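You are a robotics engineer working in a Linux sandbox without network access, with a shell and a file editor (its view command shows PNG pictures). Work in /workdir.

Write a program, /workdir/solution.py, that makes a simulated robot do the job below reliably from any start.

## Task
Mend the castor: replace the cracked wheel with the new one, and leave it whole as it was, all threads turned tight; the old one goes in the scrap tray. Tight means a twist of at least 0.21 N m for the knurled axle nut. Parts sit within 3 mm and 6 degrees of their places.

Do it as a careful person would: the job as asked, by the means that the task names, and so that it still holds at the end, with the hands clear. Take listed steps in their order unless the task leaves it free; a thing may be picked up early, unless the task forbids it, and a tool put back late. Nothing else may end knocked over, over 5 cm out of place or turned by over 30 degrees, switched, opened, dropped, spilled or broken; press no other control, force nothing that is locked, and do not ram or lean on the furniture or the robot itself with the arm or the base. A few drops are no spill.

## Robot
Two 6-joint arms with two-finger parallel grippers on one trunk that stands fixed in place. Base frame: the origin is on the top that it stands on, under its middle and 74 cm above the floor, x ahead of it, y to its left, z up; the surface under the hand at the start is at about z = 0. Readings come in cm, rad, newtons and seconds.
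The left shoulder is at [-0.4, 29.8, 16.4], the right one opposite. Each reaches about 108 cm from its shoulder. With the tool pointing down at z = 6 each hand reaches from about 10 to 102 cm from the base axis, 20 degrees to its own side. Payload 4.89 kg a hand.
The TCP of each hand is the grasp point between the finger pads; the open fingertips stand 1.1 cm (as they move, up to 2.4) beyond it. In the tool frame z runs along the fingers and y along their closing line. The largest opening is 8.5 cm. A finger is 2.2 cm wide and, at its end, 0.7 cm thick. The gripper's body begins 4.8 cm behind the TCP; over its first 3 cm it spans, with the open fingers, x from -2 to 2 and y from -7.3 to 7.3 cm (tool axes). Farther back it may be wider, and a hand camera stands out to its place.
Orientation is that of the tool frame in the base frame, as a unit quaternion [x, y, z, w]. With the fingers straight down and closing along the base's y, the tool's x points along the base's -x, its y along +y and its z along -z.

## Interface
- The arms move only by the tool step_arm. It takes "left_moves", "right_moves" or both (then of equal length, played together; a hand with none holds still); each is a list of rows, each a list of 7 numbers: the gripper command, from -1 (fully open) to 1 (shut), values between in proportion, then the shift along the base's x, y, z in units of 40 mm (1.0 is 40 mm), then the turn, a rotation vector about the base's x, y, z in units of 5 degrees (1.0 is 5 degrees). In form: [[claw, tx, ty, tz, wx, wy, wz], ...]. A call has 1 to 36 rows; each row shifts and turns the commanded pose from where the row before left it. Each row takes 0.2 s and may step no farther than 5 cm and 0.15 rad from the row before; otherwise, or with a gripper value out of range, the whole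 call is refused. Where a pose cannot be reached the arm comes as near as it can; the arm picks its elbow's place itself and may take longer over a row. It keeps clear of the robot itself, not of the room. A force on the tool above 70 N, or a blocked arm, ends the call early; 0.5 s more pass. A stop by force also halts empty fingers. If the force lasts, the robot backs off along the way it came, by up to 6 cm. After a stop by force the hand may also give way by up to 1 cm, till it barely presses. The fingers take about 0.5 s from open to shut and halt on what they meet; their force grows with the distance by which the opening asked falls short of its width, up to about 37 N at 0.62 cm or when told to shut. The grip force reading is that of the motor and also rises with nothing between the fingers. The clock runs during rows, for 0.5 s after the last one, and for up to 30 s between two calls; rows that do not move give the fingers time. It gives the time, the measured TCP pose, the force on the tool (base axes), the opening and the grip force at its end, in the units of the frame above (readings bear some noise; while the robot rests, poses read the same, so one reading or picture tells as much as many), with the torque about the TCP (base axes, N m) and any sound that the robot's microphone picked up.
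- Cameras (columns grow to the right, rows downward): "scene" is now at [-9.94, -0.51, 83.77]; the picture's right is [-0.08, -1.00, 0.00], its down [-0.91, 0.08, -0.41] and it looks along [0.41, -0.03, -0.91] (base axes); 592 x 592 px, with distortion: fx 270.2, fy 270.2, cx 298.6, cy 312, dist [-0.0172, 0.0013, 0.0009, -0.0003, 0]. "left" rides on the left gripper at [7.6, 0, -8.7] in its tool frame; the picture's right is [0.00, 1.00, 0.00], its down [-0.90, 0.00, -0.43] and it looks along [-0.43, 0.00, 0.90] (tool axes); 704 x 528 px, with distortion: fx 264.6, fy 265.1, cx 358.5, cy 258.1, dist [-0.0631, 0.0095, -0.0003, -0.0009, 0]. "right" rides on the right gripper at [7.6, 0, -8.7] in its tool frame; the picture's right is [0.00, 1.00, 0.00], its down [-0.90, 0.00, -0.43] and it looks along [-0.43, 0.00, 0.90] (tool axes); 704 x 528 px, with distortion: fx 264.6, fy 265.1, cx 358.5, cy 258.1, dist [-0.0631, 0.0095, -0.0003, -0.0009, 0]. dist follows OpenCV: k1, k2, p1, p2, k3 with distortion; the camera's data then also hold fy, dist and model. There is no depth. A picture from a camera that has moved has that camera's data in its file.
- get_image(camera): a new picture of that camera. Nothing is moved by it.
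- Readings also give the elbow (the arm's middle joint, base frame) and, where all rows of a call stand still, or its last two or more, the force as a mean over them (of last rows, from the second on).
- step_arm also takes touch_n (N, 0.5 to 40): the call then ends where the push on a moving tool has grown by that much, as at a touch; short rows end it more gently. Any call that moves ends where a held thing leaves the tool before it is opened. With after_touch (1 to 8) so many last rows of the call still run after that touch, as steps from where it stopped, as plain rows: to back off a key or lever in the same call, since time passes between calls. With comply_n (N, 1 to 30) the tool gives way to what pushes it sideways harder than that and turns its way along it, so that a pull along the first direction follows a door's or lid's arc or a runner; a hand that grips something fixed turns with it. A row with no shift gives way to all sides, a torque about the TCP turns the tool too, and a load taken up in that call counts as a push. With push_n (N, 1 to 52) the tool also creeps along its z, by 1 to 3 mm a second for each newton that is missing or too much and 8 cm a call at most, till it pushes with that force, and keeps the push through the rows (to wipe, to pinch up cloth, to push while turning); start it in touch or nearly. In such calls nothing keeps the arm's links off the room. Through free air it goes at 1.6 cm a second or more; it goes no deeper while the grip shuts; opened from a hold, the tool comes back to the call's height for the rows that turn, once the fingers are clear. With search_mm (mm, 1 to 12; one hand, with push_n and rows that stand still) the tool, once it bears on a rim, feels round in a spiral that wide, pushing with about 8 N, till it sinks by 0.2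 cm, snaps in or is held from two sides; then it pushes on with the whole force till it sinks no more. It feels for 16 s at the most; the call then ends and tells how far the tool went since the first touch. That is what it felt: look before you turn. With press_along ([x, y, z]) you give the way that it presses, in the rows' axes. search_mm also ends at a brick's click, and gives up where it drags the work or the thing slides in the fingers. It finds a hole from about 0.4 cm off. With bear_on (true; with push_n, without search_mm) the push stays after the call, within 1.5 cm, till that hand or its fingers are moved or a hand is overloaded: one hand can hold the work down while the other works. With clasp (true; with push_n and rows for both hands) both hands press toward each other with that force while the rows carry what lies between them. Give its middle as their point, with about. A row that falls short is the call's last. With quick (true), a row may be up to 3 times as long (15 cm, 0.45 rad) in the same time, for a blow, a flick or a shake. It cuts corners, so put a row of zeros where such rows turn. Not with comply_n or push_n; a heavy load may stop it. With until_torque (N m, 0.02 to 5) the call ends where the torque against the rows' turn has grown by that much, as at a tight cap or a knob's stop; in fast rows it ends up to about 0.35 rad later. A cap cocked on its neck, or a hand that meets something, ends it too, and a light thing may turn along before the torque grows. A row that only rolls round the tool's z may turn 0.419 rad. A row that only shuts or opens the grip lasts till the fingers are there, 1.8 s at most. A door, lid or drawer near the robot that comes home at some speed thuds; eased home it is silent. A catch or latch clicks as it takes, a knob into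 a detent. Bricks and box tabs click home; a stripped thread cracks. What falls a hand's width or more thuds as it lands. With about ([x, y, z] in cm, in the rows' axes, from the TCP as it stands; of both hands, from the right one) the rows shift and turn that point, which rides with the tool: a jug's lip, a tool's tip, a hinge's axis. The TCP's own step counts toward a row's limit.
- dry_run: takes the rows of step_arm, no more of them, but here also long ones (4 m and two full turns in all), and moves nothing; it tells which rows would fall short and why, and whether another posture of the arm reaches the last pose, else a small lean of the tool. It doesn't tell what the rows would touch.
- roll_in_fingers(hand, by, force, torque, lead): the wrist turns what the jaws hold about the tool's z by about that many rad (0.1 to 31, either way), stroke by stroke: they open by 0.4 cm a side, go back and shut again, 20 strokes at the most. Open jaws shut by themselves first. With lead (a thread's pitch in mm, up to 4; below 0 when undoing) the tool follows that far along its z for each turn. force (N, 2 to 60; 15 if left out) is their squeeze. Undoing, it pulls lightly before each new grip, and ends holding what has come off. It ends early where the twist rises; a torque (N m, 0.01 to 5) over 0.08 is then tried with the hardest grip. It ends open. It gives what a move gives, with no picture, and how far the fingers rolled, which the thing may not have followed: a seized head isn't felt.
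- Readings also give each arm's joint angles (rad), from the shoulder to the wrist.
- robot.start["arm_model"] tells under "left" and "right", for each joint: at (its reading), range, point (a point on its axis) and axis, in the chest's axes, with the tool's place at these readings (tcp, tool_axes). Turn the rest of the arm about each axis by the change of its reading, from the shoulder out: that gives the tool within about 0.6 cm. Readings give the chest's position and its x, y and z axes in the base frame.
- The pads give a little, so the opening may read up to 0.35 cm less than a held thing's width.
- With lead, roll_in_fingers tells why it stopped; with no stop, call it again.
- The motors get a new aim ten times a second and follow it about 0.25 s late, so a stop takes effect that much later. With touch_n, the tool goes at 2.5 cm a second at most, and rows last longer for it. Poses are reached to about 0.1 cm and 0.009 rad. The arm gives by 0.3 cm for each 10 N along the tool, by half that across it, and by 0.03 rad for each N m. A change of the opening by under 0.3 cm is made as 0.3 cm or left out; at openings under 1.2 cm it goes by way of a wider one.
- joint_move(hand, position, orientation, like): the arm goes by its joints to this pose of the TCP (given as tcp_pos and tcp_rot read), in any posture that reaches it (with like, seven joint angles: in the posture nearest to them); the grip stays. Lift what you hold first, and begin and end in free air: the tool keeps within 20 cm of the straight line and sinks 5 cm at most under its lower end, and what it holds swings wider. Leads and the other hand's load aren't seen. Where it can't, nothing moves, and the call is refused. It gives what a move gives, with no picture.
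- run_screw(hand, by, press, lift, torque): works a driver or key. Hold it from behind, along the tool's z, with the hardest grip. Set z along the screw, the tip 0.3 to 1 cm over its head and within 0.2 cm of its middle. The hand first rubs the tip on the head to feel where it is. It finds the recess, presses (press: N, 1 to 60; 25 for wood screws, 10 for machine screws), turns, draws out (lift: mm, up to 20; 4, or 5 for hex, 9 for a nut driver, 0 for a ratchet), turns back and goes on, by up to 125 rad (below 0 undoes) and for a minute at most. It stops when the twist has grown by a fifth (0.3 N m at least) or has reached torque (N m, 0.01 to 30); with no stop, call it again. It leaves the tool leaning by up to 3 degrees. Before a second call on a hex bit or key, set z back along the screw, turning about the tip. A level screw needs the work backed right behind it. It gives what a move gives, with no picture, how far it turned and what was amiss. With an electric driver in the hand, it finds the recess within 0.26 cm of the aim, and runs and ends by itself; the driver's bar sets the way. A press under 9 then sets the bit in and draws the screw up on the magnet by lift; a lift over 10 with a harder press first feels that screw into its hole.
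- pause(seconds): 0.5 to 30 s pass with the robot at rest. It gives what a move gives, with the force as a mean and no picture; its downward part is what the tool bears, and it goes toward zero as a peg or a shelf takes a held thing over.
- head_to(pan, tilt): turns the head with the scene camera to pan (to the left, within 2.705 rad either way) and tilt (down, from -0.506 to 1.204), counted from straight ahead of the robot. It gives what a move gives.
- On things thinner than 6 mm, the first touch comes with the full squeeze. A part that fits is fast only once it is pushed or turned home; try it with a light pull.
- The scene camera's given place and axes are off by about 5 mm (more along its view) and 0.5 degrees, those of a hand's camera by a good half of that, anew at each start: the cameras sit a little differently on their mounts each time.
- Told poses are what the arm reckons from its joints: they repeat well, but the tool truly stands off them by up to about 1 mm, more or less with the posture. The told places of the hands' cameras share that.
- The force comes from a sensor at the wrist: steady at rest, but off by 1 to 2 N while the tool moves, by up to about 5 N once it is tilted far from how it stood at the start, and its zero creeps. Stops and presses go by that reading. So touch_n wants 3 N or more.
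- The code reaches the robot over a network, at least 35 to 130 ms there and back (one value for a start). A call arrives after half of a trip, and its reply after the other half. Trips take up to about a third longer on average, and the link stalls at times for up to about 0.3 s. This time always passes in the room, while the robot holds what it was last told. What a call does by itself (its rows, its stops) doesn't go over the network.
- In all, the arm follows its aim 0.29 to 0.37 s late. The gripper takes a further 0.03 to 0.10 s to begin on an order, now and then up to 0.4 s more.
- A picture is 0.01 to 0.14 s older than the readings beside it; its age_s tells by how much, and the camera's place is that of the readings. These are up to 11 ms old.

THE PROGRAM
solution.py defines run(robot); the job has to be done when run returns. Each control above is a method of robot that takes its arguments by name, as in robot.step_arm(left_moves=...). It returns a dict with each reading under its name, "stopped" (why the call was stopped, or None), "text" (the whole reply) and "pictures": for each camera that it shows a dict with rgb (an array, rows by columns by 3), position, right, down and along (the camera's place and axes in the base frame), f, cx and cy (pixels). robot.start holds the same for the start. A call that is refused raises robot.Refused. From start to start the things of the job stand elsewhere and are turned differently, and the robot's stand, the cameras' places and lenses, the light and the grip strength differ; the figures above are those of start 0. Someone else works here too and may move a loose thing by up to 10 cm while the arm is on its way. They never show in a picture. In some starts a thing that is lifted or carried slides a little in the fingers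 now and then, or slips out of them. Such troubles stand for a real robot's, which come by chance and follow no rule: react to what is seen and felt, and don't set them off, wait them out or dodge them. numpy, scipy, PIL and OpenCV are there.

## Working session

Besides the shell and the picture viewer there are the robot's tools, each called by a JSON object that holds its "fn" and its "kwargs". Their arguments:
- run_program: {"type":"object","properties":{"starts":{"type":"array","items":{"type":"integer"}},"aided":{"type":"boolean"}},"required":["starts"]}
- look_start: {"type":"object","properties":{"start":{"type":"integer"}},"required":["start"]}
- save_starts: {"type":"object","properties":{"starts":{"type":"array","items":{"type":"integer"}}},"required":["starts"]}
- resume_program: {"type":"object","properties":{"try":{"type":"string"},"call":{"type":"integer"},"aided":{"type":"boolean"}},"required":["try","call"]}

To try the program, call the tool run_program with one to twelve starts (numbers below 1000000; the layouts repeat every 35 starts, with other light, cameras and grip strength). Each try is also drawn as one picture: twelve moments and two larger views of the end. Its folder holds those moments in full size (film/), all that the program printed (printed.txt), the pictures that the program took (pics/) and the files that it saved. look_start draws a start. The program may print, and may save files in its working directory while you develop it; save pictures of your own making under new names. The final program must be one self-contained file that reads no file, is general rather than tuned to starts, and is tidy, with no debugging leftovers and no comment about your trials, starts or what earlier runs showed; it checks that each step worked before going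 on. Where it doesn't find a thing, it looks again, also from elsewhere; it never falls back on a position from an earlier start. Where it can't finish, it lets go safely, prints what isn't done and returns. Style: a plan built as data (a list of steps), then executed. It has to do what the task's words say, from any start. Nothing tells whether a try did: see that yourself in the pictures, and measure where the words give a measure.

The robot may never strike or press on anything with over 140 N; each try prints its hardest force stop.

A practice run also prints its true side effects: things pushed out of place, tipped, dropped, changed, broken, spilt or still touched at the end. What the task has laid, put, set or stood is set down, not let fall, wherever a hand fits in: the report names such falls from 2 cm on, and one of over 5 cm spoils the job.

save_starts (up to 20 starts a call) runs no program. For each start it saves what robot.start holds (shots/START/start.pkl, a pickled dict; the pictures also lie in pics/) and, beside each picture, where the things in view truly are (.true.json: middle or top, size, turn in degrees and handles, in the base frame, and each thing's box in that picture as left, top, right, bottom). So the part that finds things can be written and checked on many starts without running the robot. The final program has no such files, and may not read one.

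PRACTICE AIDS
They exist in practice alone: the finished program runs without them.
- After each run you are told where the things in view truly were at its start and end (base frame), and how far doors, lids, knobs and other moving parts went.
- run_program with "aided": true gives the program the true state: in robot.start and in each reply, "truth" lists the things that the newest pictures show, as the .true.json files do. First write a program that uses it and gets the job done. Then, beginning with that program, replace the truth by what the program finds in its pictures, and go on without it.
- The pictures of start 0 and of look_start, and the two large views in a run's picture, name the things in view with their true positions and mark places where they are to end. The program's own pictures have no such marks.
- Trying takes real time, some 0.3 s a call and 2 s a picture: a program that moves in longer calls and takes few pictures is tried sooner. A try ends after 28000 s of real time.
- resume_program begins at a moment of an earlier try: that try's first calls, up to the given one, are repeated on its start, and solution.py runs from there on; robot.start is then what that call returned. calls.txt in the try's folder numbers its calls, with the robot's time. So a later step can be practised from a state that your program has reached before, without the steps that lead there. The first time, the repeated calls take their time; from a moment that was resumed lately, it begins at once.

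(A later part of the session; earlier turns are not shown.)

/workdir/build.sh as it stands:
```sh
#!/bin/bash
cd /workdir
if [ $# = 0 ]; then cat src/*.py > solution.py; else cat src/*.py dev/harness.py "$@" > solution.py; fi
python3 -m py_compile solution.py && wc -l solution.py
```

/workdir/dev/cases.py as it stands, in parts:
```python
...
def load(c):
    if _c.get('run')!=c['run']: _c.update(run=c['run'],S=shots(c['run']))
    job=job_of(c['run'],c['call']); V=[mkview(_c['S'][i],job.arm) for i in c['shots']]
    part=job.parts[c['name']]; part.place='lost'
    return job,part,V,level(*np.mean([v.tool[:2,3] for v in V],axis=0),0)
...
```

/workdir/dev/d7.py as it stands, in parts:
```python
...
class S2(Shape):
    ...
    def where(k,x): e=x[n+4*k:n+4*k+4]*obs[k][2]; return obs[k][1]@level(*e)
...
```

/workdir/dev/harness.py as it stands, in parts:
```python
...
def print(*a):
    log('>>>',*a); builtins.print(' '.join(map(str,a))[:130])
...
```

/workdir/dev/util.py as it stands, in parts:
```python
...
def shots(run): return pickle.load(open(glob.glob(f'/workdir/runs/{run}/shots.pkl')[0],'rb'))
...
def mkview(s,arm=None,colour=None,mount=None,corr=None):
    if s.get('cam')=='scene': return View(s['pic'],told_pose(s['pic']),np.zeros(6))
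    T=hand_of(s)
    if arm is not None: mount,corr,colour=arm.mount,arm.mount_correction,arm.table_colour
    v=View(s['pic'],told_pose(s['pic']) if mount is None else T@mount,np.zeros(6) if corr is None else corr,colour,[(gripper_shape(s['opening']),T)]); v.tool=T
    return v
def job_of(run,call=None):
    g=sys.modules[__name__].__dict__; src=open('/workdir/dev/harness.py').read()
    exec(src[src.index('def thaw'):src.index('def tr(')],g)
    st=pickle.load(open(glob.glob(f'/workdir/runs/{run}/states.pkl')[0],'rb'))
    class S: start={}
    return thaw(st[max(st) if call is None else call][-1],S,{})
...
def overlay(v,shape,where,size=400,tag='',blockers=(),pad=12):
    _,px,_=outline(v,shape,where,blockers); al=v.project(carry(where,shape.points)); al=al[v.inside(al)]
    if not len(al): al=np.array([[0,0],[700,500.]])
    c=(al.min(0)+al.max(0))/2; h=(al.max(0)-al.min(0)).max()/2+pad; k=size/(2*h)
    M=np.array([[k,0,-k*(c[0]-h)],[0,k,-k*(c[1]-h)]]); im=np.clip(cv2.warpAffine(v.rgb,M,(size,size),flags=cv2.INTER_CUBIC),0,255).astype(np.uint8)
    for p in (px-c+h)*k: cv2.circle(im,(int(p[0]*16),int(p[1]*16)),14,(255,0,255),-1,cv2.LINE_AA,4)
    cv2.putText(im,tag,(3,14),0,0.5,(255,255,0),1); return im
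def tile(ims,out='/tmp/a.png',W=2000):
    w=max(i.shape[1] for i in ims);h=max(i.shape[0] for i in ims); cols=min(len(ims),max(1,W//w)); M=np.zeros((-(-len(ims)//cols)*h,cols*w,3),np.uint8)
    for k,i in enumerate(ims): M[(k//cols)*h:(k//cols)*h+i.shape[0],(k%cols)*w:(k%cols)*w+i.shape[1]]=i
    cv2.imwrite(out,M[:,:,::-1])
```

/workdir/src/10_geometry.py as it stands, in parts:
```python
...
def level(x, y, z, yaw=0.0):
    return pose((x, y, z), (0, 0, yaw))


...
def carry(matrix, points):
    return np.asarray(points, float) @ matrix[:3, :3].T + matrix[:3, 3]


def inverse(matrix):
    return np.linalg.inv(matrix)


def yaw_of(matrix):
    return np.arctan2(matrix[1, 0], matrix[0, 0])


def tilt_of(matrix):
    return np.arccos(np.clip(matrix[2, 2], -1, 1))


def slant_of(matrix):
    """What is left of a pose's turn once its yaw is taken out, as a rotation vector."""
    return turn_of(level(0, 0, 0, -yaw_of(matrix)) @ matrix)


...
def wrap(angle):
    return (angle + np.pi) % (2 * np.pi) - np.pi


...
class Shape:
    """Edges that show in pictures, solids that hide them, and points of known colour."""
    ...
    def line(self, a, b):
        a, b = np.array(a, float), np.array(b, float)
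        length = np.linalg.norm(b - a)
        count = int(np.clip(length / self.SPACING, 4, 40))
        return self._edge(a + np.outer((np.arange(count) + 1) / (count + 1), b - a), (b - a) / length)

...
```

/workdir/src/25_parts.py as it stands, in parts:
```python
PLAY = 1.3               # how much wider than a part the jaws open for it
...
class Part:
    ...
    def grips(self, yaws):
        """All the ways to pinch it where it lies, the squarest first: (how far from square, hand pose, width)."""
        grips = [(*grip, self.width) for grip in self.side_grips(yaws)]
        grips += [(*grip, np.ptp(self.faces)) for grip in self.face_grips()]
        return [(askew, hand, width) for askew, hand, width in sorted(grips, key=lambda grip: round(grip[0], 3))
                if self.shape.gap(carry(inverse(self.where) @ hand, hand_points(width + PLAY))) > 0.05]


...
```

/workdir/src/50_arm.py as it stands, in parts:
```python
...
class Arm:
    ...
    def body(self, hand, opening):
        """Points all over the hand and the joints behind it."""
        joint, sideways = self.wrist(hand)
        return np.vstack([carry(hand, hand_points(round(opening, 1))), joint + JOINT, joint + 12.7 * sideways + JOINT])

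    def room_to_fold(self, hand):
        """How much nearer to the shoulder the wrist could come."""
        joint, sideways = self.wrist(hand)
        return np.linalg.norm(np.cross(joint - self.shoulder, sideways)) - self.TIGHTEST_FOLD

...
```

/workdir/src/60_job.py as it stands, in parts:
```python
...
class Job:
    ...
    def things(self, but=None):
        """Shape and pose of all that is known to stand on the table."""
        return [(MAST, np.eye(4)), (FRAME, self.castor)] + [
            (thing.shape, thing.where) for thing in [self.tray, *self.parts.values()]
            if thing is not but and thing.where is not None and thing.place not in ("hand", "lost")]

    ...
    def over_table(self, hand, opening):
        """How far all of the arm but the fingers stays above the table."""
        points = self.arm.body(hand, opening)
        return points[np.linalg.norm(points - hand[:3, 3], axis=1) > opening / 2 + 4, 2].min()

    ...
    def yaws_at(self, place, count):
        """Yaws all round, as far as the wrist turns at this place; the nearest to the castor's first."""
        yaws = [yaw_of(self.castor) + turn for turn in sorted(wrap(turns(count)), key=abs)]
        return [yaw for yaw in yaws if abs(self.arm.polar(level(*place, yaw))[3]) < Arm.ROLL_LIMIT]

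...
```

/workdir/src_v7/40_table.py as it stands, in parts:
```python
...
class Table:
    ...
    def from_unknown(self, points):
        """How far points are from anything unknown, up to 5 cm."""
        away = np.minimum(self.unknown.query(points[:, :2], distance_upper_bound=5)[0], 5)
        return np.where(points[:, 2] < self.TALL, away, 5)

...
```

```bash
cd /workdir && grep -E "GRIP|LETGO|FALLEN|>>>" runs/037_start114/log.txt | cut -c1-200; echo "def run(robot): go_on(robot,'036_start122',492)" > dev/r.py; ./build.sh dev/r.py
```

```text
     FALLEN 3 []
     FALLEN 3 [(True, 72, [37.0, -16.1, 1.1], 86), (True, 68, [36.5, -16.3, 1.1], 93), (True, 65, [37.1, -16.3, 1.3], 89), (True, 65, [36.7, -16.5, 1.3], 90)]
     FALLEN 3 [(True, 93, [36.5, -15.9, 1.3], 89), (True, 92, [37.0, -15.7, 1.3], 90), (True, 80, [36.5, -15.9, 1.2], 89), (True, 79, [37.0, -15.7, 1.2], 90)]
>>> inspect washer astray [ 36.7 -15.8   1.3] 90 true ([36.7, -15.8, 1.3], 90)
     GRIP [ 37.1   -16.84    3.195] yaw -1.22 slant [ 0.  1. -0.] width 0.48 1.8s
>>> Trouble in the step 'take off the washer': stopped in row 1 (right hand): the held thing left the tool; the commanded pose is now the measured one
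     FALLEN 3 [(True, 157, [35.3, -13.1, 0.8], 6), (True, 156, [35.3, -13.1, 0.8], 4), (True, 155, [35.3, -13.1, 0.8], 7), (True, 153, [35.2, -13.1, 1.0], 22)]
>>> inspect washer astray [ 35.3 -13.1   1.1] 7 true ([35.3, -13.1, 1.1], 0)
>>> Trouble in the step 'take off the washer': the hand can't get at the washer
     FALLEN 3 [(True, 123, [35.4, -13.1, 0.5], 0), (True, 116, [35.3, -13.1, 0.8], 3), (True, 115, [35.3, -13.1, 0.8], 5), (True, 114, [35.5, -13.1, 1.0], 22)]
>>> inspect washer astray [ 35.4 -13.1   0.8] 0 true ([35.3, -13.1, 1.1], 0)
>>> Trouble in the step 'take off the washer': the hand can't get at the washer
     FALLEN 3 []
     FALLEN 3 []
     FALLEN 1 [(False, 46, [45.6, -1.7, 1.1], 54), (False, 45, [53.0, -8.7, 1.1], 54), (False, 30, [36.6, 25.2, 1.0], 42), (False, 29, [46.3, -15.1, 1.4], 98)]
     FALLEN 3 [(False, 52, [46.1, -14.3, 1.1], 66)]
     FALLEN 1 [(True, 24, [11.6, -38.8, 1.0], 58), (True, 16, [11.6, -38.8, 1.1], 54), (True, 15, [10.4, -37.2, 1.1], 54), (False, 38, [33.7, 9.8, 1.1], 58)]
     FALLEN 3 [(False, 50, [11.0, -38.0, 1.1], 54), (False, 49, [11.2, -38.7, 1.1], 54), (False, 41, [11.3, -38.8, 1.0], 54), (False, 40, [11.6, -38.9, 1.1], 54)]
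     FALLEN 1 [(True, 14, [72.3, -9.9, 1.3], 90), (False, 54, [67.4, -7.1, 1.1], 54), (False, 48, [67.3, -7.0, 1.1], 52), (False, 47, [67.8, -7.5, 1.1], 54)]
     FALLEN 3 []
     FALLEN 1 [(True, 40, [37.4, 28.6, 1.1], 54), (True, 29, [37.5, 28.5, 1.0], 59), (True, 21, [39.8, 29.0, 1.1], 54), (True, 18, [39.7, 29.2, 1.1], 53)]
     FALLEN 3 [(False, 90, [37.4, 24.5, 1.3], 80)]
     FALLEN 1 [(False, 50, [45.1, -15.0, 1.1], 54), (False, 50, [45.1, -15.0, 1.1], 54), (False, 46, [29.7, 15.5, 1.3], 90), (False, 46, [29.4, 15.9, 1.3], 89)]
     FALLEN 3 [(False, 65, [48.1, -19.1, 2.7], 0)]
     FALLEN 1 [(False, 48, [54.9, -9.9, 1.2], 71), (False, 48, [55.2, -9.5, 1.4], 108), (False, 48, [30.1, 14.3, 1.4], 108), (False, 14, [23.5, -14.6, 1.5], 98)]
     FALLEN 3 [(False, 152, [48.1, -2.4, 1.3], 89), (False, 150, [47.7, -2.7, 1.3], 90), (False, 82, [48.1, -19.3, 3.2], 22), (False, 82, [48.1, -19.2, 2.7], 0)]
     FALLEN 1 [(False, 16, [39.7, 3.4, 1.1], 54), (False, 12, [38.2, -34.9, 1.3], 81), (False, 8, [49.7, -23.6, 1.3], 89)]
     FALLEN 3 []
     FALLEN 1 [(True, 23, [30.0, -20.8, 1.3], 90), (False, 34, [52.5, -18.4, 1.3], 90), (False, 27, [52.5, -18.4, 1.3], 94), (False, 17, [53.0, -20.0, 1.3], 78)]
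     FALLEN 3 []
>>> inspect washer astray [47.9 -2.5  1.3] 90 true ([35.3, -13.1, 1.1], 0)
     GRIP [47.869 -2.562  3.434] yaw 0.75 slant [0. 0. 0.] width 2.65 0.9s
>>> Trouble in the step 'take off the washer': the fingers didn't get down round the washer
     FALLEN 3 []
     FALLEN 3 [(True, 44, [31.6, 22.6, 1.3], 90), (True, 44, [32.0, 22.8, 1.3], 89), (True, 36, [32.1, 22.6, 1.0], 79), (True, 36, [31.7, 22.4, 1.1], 100)]
     FALLEN 3 []
     FALLEN 1 [(False, 48, [41.0, 3.0, 1.1], 54), (False, 45, [55.5, -10.8, 1.1], 54), (False, 40, [37.5, 6.1, 1.1], 54), (False, 31, [46.3, -14.6, 1.2], 80)]
     FALLEN 3 [(True, 217, [48.1, -2.9, 1.3], 90), (False, 45, [35.4, -7.7, 9.6], 43)]
>>> inspect washer astray [48.3 -2.7  1.3] 90 true ([35.3, -13.1, 1.1], 0)
     GRIP [48.07  -2.931  3.687] yaw -2.39 slant [-0.   0.4  0. ] width 2.65 1.5s
>>> Trouble in the step 'take off the washer': the fingers didn't get down round the washer
     FALLEN 3 []
     FALLEN 3 [(True, 51, [31.7, 23.3, 1.3], 90), (True, 44, [31.7, 23.1, 1.3], 90), (True, 43, [32.1, 23.3, 1.3], 89), (True, 37, [32.0, 23.5, 1.2], 88)]
     FALLEN 3 [(False, 95, [37.7, 24.9, 1.2], 80), (False, 92, [38.1, 24.6, 1.4], 100)]
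     FALLEN 1 [(False, 47, [41.3, 3.2, 1.1], 54), (False, 46, [35.3, 8.7, 1.1], 54), (False, 41, [35.1, 8.9, 1.1], 53), (False, 35, [46.1, -14.7, 1.3], 81)]
     FALLEN 3 []
     FALLEN 1 [(True, 28, [35.7, -14.7, 1.3], 89), (True, 28, [35.4, -14.3, 1.3], 90), (True, 26, [35.5, -14.3, 1.3], 92), (True, 24, [35.8, -14.6, 1.3], 87)]
     FALLEN 3 []
     FALLEN 1 [(False, 58, [67.6, -6.5, 1.1], 54), (False, 45, [68.1, -7.0, 1.1], 54), (False, 35, [68.4, -7.3, 1.0], 51), (False, 32, [48.2, -14.3, 1.2], 82)]
     FALLEN 3 []
     FALLEN 1 [(True, 38, [37.8, 28.6, 1.1], 54), (True, 23, [38.1, 30.0, 1.1], 54), (True, 20, [39.4, 30.3, 1.1], 54), (True, 18, [37.3, 29.8, 1.4], 94)]
     FALLEN 3 []
     FALLEN 1 [(False, 31, [59.0, -13.4, 1.8], 122), (False, 26, [59.2, -13.5, 1.7], 122), (False, 22, [58.6, -13.5, 1.5], 56), (False, 18, [58.7, -13.7, 1.5], 57)]
     FALLEN 3 [(False, 95, [48.2, -19.2, 2.7], 0), (False, 93, [48.1, -19.1, 2.6], 13), (False, 86, [48.3, -19.2, 2.7], 0), (False, 78, [48.1, -19.2, 3.2], 22)]
     FALLEN 1 [(False, 21, [53.0, -19.5, 1.3], 89), (False, 20, [52.9, -20.2, 1.3], 77), (False, 19, [52.3, -20.7, 1.5], 103), (False, 18, [52.7, -21.0, 1.3], 76)]
     FALLEN 3 [(False, 77, [48.1, -19.2, 2.7], 0), (False, 51, [48.0, -19.1, 3.2], 22)]
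     FALLEN 1 [(False, 46, [43.8, -16.6, 1.0], 48), (False, 46, [29.7, 16.1, 1.3], 89), (False, 46, [30.0, 15.7, 1.3], 90), (False, 44, [45.2, -15.1, 1.1], 54)]
     FALLEN 3 []
     FALLEN 1 [(True, 19, [23.6, -14.4, 1.3], 90), (True, 18, [23.3, -14.0, 1.3], 89), (True, 17, [23.6, -14.3, 1.4], 92), (True, 17, [23.3, -14.0, 1.4], 87)]
     FALLEN 3 []
>>> inspect washer astray [ 48.2 -19.2   3. ] 0 true ([35.3, -13.1, 1.1], 0)
     GRIP [ 48.206 -19.177   5.139] yaw 0.79 slant [0. 0. 0.] width 2.65 0.2s
>>> Trouble in the step 'take off the washer': the jaws didn't shut on the washer
     FALLEN 3 [(False, 56, [48.4, -19.4, 2.7], 0), (False, 53, [48.6, -19.2, 3.2], 22)]
     FALLEN 3 []
     FALLEN 1 [(True, 36, [66.7, -10.3, 1.4], 102), (True, 28, [66.3, -10.0, 1.2], 76), (True, 13, [36.5, 25.8, 1.1], 54), (False, 48, [45.0, -0.4, 1.1], 54)]
     FALLEN 3 []
     FALLEN 1 [(True, 20, [11.5, -38.7, 1.1], 56), (True, 19, [11.6, -38.7, 1.1], 59), (True, 16, [10.4, -37.2, 1.1], 54), (True, 15, [10.4, -37.2, 1.1], 58)]
     FALLEN 3 []
     FALLEN 1 [(True, 25, [74.7, -9.0, 1.2], 72), (False, 45, [26.4, -11.4, 1.3], 93), (False, 35, [75.6, -9.2, 1.4], 107), (False, 25, [75.5, -8.8, 1.3], 72)]
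>>> inspect washer lost [ 48.2 -19.2   3. ] 0 true ([35.3, -13.1, 1.1], 0)
>>> Trouble in the step 'take off the washer': stopped in row 15 (right hand): the force on the tool passed its limit at 82 N (the readings are from after the stop); the commanded pose is now the meas
     FALLEN 3 []
     FALLEN 3 []
     FALLEN 1 [(False, 48, [42.2, 2.1, 1.1], 54), (False, 46, [45.5, -1.0, 1.1], 54), (False, 46, [49.5, -4.7, 1.1], 54), (False, 37, [36.8, 25.4, 1.0], 41)]
     FALLEN 3 []
     FALLEN 1 [(True, 17, [11.1, -38.3, 1.1], 54), (True, 16, [11.6, -38.7, 1.1], 54), (False, 16, [32.1, -18.7, 1.3], 89), (False, 16, [31.8, -18.4, 1.3], 90)]
     FALLEN 3 [(True, 59, [11.7, -38.9, 1.1], 54)]
>>> inspect washer astray [ 11.6 -39.    1.2] 54 true ([35.3, -13.1, 1.1], 0)
>>> Trouble in the step 'take off the washer': the hand can't get at the washer
     FALLEN 3 [(True, 55, [11.0, -38.0, 1.1], 54), (True, 35, [11.0, -37.7, 1.2], 54), (False, 67, [11.3, -38.3, 1.1], 54), (False, 48, [11.1, -38.6, 1.1], 54)]
>>> inspect washer astray [ 10.9 -38.1   1.2] 54 true ([35.3, -13.1, 1.1], 0)
>>> Trouble in the step 'take off the washer': the hand can't get at the washer
     FALLEN 3 []
     FALLEN 3 [(False, 52, [48.9, -14.6, 1.3], 89), (False, 20, [48.0, -14.7, 1.0], 78), (False, 19, [48.0, -15.2, 1.1], 102), (False, 18, [47.2, -15.4, 1.2], 103)]
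     FALLEN 3 [(True, 60, [36.3, -13.6, 1.8], 90), (True, 59, [36.5, -13.2, 1.3], 90), (True, 59, [36.5, -14.0, 1.8], 89), (True, 55, [35.6, -13.9, 1.3], 90)]
>>> inspect washer astray [ 36.4 -13.8   1.8] 90 true ([35.3, -13.1, 1.1], 0)
     GRIP [ 37.294 -15.585   3.795] yaw -1.11 slant [-0.  1. -0.] width 2.65 1.3s
>>> Trouble in the step 'take off the washer': the jaws didn't shut on the washer
     FALLEN 3 []
     FALLEN 3 []
     FALLEN 1 [(True, 31, [65.4, -10.3, 1.2], 77), (False, 49, [44.8, -0.2, 1.1], 54), (False, 47, [42.1, 2.3, 1.1], 54), (False, 45, [51.8, -6.8, 1.1], 54)]
     FALLEN 3 [(False, 53, [60.7, -12.3, 1.3], 89)]
     FALLEN 1 [(True, 18, [11.7, -38.8, 1.1], 54), (False, 39, [32.9, 11.1, 1.1], 58), (False, 30, [30.2, -19.7, 1.3], 93), (False, 21, [9.4, -36.7, 1.1], 54)]
     FALLEN 3 [(True, 75, [11.7, -38.8, 1.1], 54)]
>>> inspect washer astray [ 11.6 -39.    1.2] 54 true ([35.3, -13.1, 1.1], 0)
>>> Trouble in the step 'take off the washer': the hand can't get at the washer
     FALLEN 3 [(False, 32, [10.3, -37.1, 1.1], 54)]
     FALLEN 3 [(False, 30, [-29.8, -43.2, 1.1], 54)]
     FALLEN 3 []
     FALLEN 1 [(False, 24, [24.2, -17.4, 1.3], 90), (False, 24, [23.8, -17.6, 1.3], 89), (False, 21, [23.8, -17.6, 1.3], 86), (False, 21, [24.2, -17.4, 1.3], 93)]
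     FALLEN 3 []
     FALLEN 1 [(True, 30, [-24.8, -25.9, 1.3], 89), (True, 30, [-24.8, -26.3, 1.3], 90), (True, 25, [-22.8, -25.9, 1.3], 89), (True, 25, [-22.8, -26.4, 1.3], 90)]
     FALLEN 3 []
     FALLEN 1 [(True, 21, [35.9, -14.4, 1.3], 89), (True, 21, [35.5, -14.1, 1.3], 90), (True, 21, [35.6, -13.9, 1.3], 90), (False, 15, [13.1, -63.8, 0.9], 37)]
     FALLEN 3 [(False, 43, [48.1, -19.4, 2.7], 0)]
     FALLEN 1 [(False, 31, [51.7, -22.4, 1.3], 97), (False, 29, [52.1, -22.7, 1.3], 83), (False, 24, [51.4, -22.7, 1.3], 90), (False, 22, [51.8, -23.0, 1.3], 89)]
     FALLEN 3 [(False, 45, [48.5, -19.5, 2.7], 0)]
     FALLEN 1 []
     FALLEN 1 [(False, 52, [45.6, -15.1, 1.1], 54), (False, 21, [43.1, -20.0, 1.0], 64), (False, 20, [45.6, -15.4, 1.0], 46), (False, 18, [43.2, -20.0, 1.1], 54)]
     FALLEN 3 [(False, 38, [48.4, -19.4, 2.7], 0)]
     FALLEN 1 [(False, 10, [-6.0, -37.5, 1.3], 89)]
     FALLEN 3 []
>>> inspect washer astray [ 48.4 -19.3   3. ] 0 true ([35.3, -13.1, 1.1], 0)
     GRIP [ 48.391 -19.336   5.167] yaw 1.57 slant [0. 0. 0.] width 2.65 1.2s
>>> Trouble in the step 'take off the washer': the jaws didn't shut on the washer
     FALLEN 3 [(False, 38, [50.7, -15.3, 1.3], 90)]
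     FALLEN 3 []
     FALLEN 1 [(False, 29, [59.8, -12.5, 1.4], 96), (False, 27, [60.2, -12.9, 1.3], 83), (False, 23, [60.0, -12.3, 1.3], 90), (False, 22, [60.4, -12.7, 1.3], 89)]
     FALLEN 3 [(False, 97, [49.5, -14.7, 1.3], 89), (False, 60, [51.3, -15.5, 1.3], 89), (False, 60, [51.2, -15.9, 1.3], 90), (False, 55, [52.7, -19.5, 1.3], 90)]
     FALLEN 1 []
     FALLEN 1 [(True, 38, [34.5, 26.4, 1.3], 79), (True, 37, [34.1, 26.6, 1.4], 100), (False, 47, [41.1, 3.2, 1.1], 54), (False, 47, [46.5, -1.9, 1.1], 54)]
     FALLEN 3 [(False, 63, [41.4, 28.7, 1.3], 89), (False, 63, [41.7, 28.3, 1.3], 90)]
     FALLEN 1 [(False, 34, [33.0, 11.0, 1.1], 58), (False, 19, [9.8, -36.8, 1.1], 58), (False, 18, [31.0, -19.7, 1.3], 89), (False, 18, [30.7, -19.3, 1.3], 90)]
     FALLEN 3 []
     FALLEN 1 [(True, 34, [73.1, -9.9, 1.3], 107), (True, 28, [74.6, -9.0, 1.2], 73), (True, 27, [73.0, -9.4, 1.2], 72), (False, 46, [68.2, -7.0, 1.1], 54)]
     FALLEN 3 []
     FALLEN 1 [(True, 14, [30.5, 19.2, 1.2], 73), (False, 44, [45.7, 27.5, 1.2], 76), (False, 26, [45.3, 27.9, 1.4], 101), (False, 24, [44.8, -0.4, 0.9], 67)]
     FALLEN 3 [(False, 113, [39.4, 25.7, 1.3], 89), (False, 112, [39.1, 26.0, 1.3], 90), (False, 104, [39.1, 26.0, 1.3], 90), (False, 102, [39.4, 25.7, 1.3], 89)]
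     FALLEN 1 [(False, 51, [45.0, -0.3, 1.1], 54), (False, 47, [43.6, 29.3, 1.3], 90), (False, 47, [43.9, 29.6, 1.3], 89), (False, 47, [44.0, 29.0, 1.3], 90)]
     FALLEN 3 []
     FALLEN 1 [(False, 45, [52.4, -6.7, 1.2], 72)]
     FALLEN 3 [(False, 57, [53.1, -18.3, 1.3], 89), (False, 57, [52.6, -18.3, 1.3], 90), (False, 52, [52.4, -16.6, 2.2], 78), (False, 51, [50.7, -15.1, 1.3], 89)]
>>> inspect washer astray [39.2 25.8  1.3] 90 true ([35.3, -13.1, 1.1], 0)
     GRIP [38.946 26.103  3.685] yaw -0.71 slant [ 0.  -0.4  0. ] width 2.65 2.0s
>>> Trouble in the step 'take off the washer': the jaws didn't shut on the washer
     FALLEN 3 []
     FALLEN 3 [(True, 74, [33.9, 5.4, 1.5], 64)]
     FALLEN 3 []
     FALLEN 1 [(True, 45, [27.9, 10.2, 1.3], 89), (True, 45, [28.3, 9.9, 1.3], 90), (True, 42, [67.2, -9.5, 1.1], 54), (True, 35, [68.2, -10.9, 1.1], 54)]
     FALLEN 3 [(True, 102, [33.8, 5.0, 1.3], 89), (True, 61, [36.7, 2.8, 1.3], 90), (False, 105, [37.0, 6.9, 1.3], 89), (False, 104, [37.3, 7.3, 1.3], 90)]
>>> inspect washer astray [33.7  4.8  1.3] 90 true ([35.3, -13.1, 1.1], 0)
     GRIP [33.43   4.541  3.688] yaw 0.88 slant [-0.  -0.4 -0. ] width 2.65 0.5s
>>> Trouble in the step 'take off the washer': the fingers didn't get down round the washer
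>>> FAILED take off the washer
1874 solution.py
```

{"fn": "resume_program", "kwargs": {"try": "036_start122", "call": 492, "aided": true}}

```text
start 122: the program ran to its end; ended at 1151 s after 225 calls; force stops 0; side effects: none; picture: runs/038_start122/film.png
truly, at the start (base frame, cm): new wheel middle [21.5, -15.5, 1.4], turned 145.0 degrees; brake block middle [27.7, 13.3, 6.0], turned -135.0 degrees; outer wheel middle [26.9, 14.1, 7.7], turned -135.0 degrees; thread guard middle [26.9, 14.1, 8.8], turned -135.0 degrees; fork plate middle [29.6, 11.4, 10.2], turned -135.0 degrees; thick washer middle [26.9, 14.1, 10.4], turned -135.0 degrees; knurled axle nut middle [26.9, 14.1, 11.4], turned -135.0 degrees; cracked wheel middle [26.9, 14.1, 4.3], turned -135.0 degrees; scrap tray top [55.5, 34.3, 0.4], turned -135.0 degrees; leaflet middle [55.2, -1.1, 13.3], turned -137.0 degrees; scrap tray middle [55.5, 34.3, 2.0], turned -135.0 degrees
truly, at the end (base frame, cm): new wheel middle [26.9, 14.2, 4.3], turned 145.0 degrees; brake block middle [27.7, 13.3, 6.0], turned -135.0 degrees; outer wheel middle [26.9, 14.2, 7.7], turned -127.0 degrees; thread guard middle [26.9, 14.1, 8.8], turned -135.0 degrees; fork plate middle [29.5, 11.4, 10.2], turned -135.0 degrees; knurled axle nut middle [26.9, 14.1, 11.4], turned 72.0 degrees; cracked wheel middle [55.7, 34.1, 1.8], turned -135.0 degrees; leaflet middle [55.2, -1.1, 13.3], turned -137.0 degrees
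inspect washer astray [35.7 28.5  1.3] 90 true ([35.6, 28.5, 1.3], 90)
inspect washer table [42.8 25.9  0.2] 0 true ([42.7, 25.9, 0.3], 180)
Trouble in the step 'screw on the nut': stopped in row 6 (left hand): the held thing left the tool; the commanded pose is now the 
inspect nut table [37.2 32.1  0.7] 0 true ([37.1, 32.1, 0.8], 0)
```

```bash
cd /workdir && L=runs/037_start114/log.txt; grep -vE "^     (align|colours|search|FALLEN)" $L > /tmp/l.txt; grep -n -A9 "GRIP" /tmp/l.txt | head -11 | cut -c1-175; echo; grep -B8 "force on the tool passed" /tmp/l.txt | head -9 | cut -c1-175; grep -n "STATE recover" /tmp/l.txt | head -4
cat > dev/x2.py <<'EOF'
import sys; sys.path.insert(0,'/workdir/dev')
import util; from util import *
st=pickle.load(open('/workdir/runs/037_start114/states.pkl','rb')); rec=[k for k,v in st.items() if v[1]=='recover']
job=job_of('037_start114',rec[2]); part=job.parts['washer']; print(rec[:4],(inverse(job.castor)@part.where)[:3,3],tilt_of(part.where))
def depth(shape,points):
    out=[]
    for low,high,rd in shape.solids:
        off,half=np.abs(points-(low+high)/2),(high-low)/2
        if rd: off[:,0],off[:,1]=np.hypot(off[:,0],off[:,1]),0
        d=off-half; out.append(np.where((d<0).all(1),(d[:,[0,2]] if rd else d).max(1),np.linalg.norm(np.maximum(d,0),axis=1)).min())
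    return np.array(out)
rows=[]
for askew,hand,w in part.grips(job.yaws_at(part.where[:3,3],32)):
    pts=np.vstack([job.arm.body(hand@level(0,0,b),w+PLAY) for b in (5,2.5,0.3)])
    d=np.concatenate([depth(s,carry(inverse(wh),pts)) for s,wh in job.things(part)[1:]]); d[0]=9
    rows.append((d.min(),d.argmin(),wrap(yaw_of(hand)-yaw_of(job.castor)),slant_of(hand)[1],job.over_table(hand,w+PLAY),job.table.from_unknown(pts).min(),job.arm.room_to_fold(hand)))
for r in sorted(rows,key=lambda r:-r[0])[:8]: print(np.array(r))
S=shots('037_start114'); k=[i for i,s in enumerate(S) if int(s['tag'].split()[0])>rec[1]][:6]
tile([overlay(mkview(S[i],job.arm),Shape().line((-4,0,0),(-3.99,0,0)).line((4,0,0),(4.01,0,0)).line((0,4,0),(0,4.01,0)).line((0,-4,0),(0,-4.01,0)),level(35.3,-13.1,1.1),400,str(i)) for i in k],W=1200)
EOF
python3 dev/x2.py
```

```text
20:     GRIP [ 37.1   -16.84    3.195] yaw -1.22 slant [ 0.  1. -0.] width 0.48 1.8s
21-  #151 t259 r2  [36.98, -16.09, 18.03] y-3.124 t0.007 F [1.5, 0.7, -0.2] Tz -0.01 o 1.76  
22-  #152 t267 r34  [38.59, -20.84, 18.0] y-1.212 t1.002 F [4.4, -1.4, 0.6] Tz 0.43 o 1.76  
23-  #153 t272 r25 {'touch_n': 4.0} [38.51, -20.86, 5.98] y-1.209 t1.000 F [5.0, -1.2, 0.6] Tz 0.5 o 1.76  
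24-  #154 t280 r36 {'touch_n': 4.0} [37.49, -17.97, 4.26] y-1.209 t1.000 F [4.4, -1.7, 0.8] Tz 0.4 o 1.76  
25-  #155 t285 r19 {'touch_n': 4.0} [36.92, -16.42, 3.24] y-1.209 t1.000 F [4.8, -1.7, 0.5] Tz 0.47 o 1.76  
26-  #156 t286 r2  [36.92, -16.42, 3.25] y-1.209 t1.000 F [4.8, -1.7, 0.7] Tz 0.48 o 0.48  
27-  #157 t288 r7 {'touch_n': 12} [37.76, -18.81, 4.86] y-1.209 t1.000 F [4.4, -1.3, 0.2] Tz 0.41 o 0.48  
28-  #158 t295 r27 {'touch_n': 12} [37.71, -18.81, 18.37] y-1.209 t1.000 F [4.2, -1.0, 0.7] Tz 0.41 o 0.0  ['heard: thud']
29-  #159 t295 r1  [37.71, -18.81, 18.36] y-1.209 t1.000 F [4.4, -1.1, 0.6] Tz 0.44 o 0.0 the held thing left the tool; the comman 
--

  #605 t1384 r18  [28.35, -15.7, 31.84] y1.179 t0.006 F [2.5, 0.6, 0.7] Tz 0.01 o 8.52  
  #607 image right (shot 104)
  #608 dry right hand would fall short: row 12, 13, 14, 15 (row 12: the arm would meet the robot's body; short by 1.5 cm and 0.262 rad; no clear posture reaches the last pose 
  #610 t1390 r18  [28.35, -15.7, 31.81] y-0.917 t0.008 F [1.7, 0.6, 0.5] Tz 0.01 o 8.52  
  #612 image right (shot 105)
  #614 t1400 r2  [28.73, -15.48, 31.87] y-1.119 t0.007 F [1.8, 0.7, 0.2] Tz 0.0 o 8.52  
  #616 image right (shot 106)
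STATE inspect after call 616
  #618 t1411 r15  [72.99, -9.1, 32.01] y-2.467 t0.002 F [1.9, 0.0, 0.6] Tz 0.01 o 8.52 the force on the tool passed its limit a 
1:STATE recover after call 123
31:STATE recover after call 159
43:STATE recover after call 173
55:STATE recover after call 187
[123, 159, 173, 187] [ 6.707 -3.207  0.824] 0.12028861608687519
[-0.127 14.    -1.685  1.     2.534  5.    21.372]
[-0.229  3.    -1.374  1.     2.534  5.    28.285]
[-0.247 14.    -1.767  1.     2.534  5.    19.348]
[-0.253  3.    -1.571  1.     2.534  5.    24.058]
[-0.298 14.    -1.963  1.     2.534  5.    14.19 ]
[-0.298 14.     1.374 -0.85   1.982  5.    17.75 ]
[-0.299 14.    -1.685  0.8    3.374  5.    19.068]
[-0.299 14.    -1.767  0.8    3.374  5.    17.309]
```

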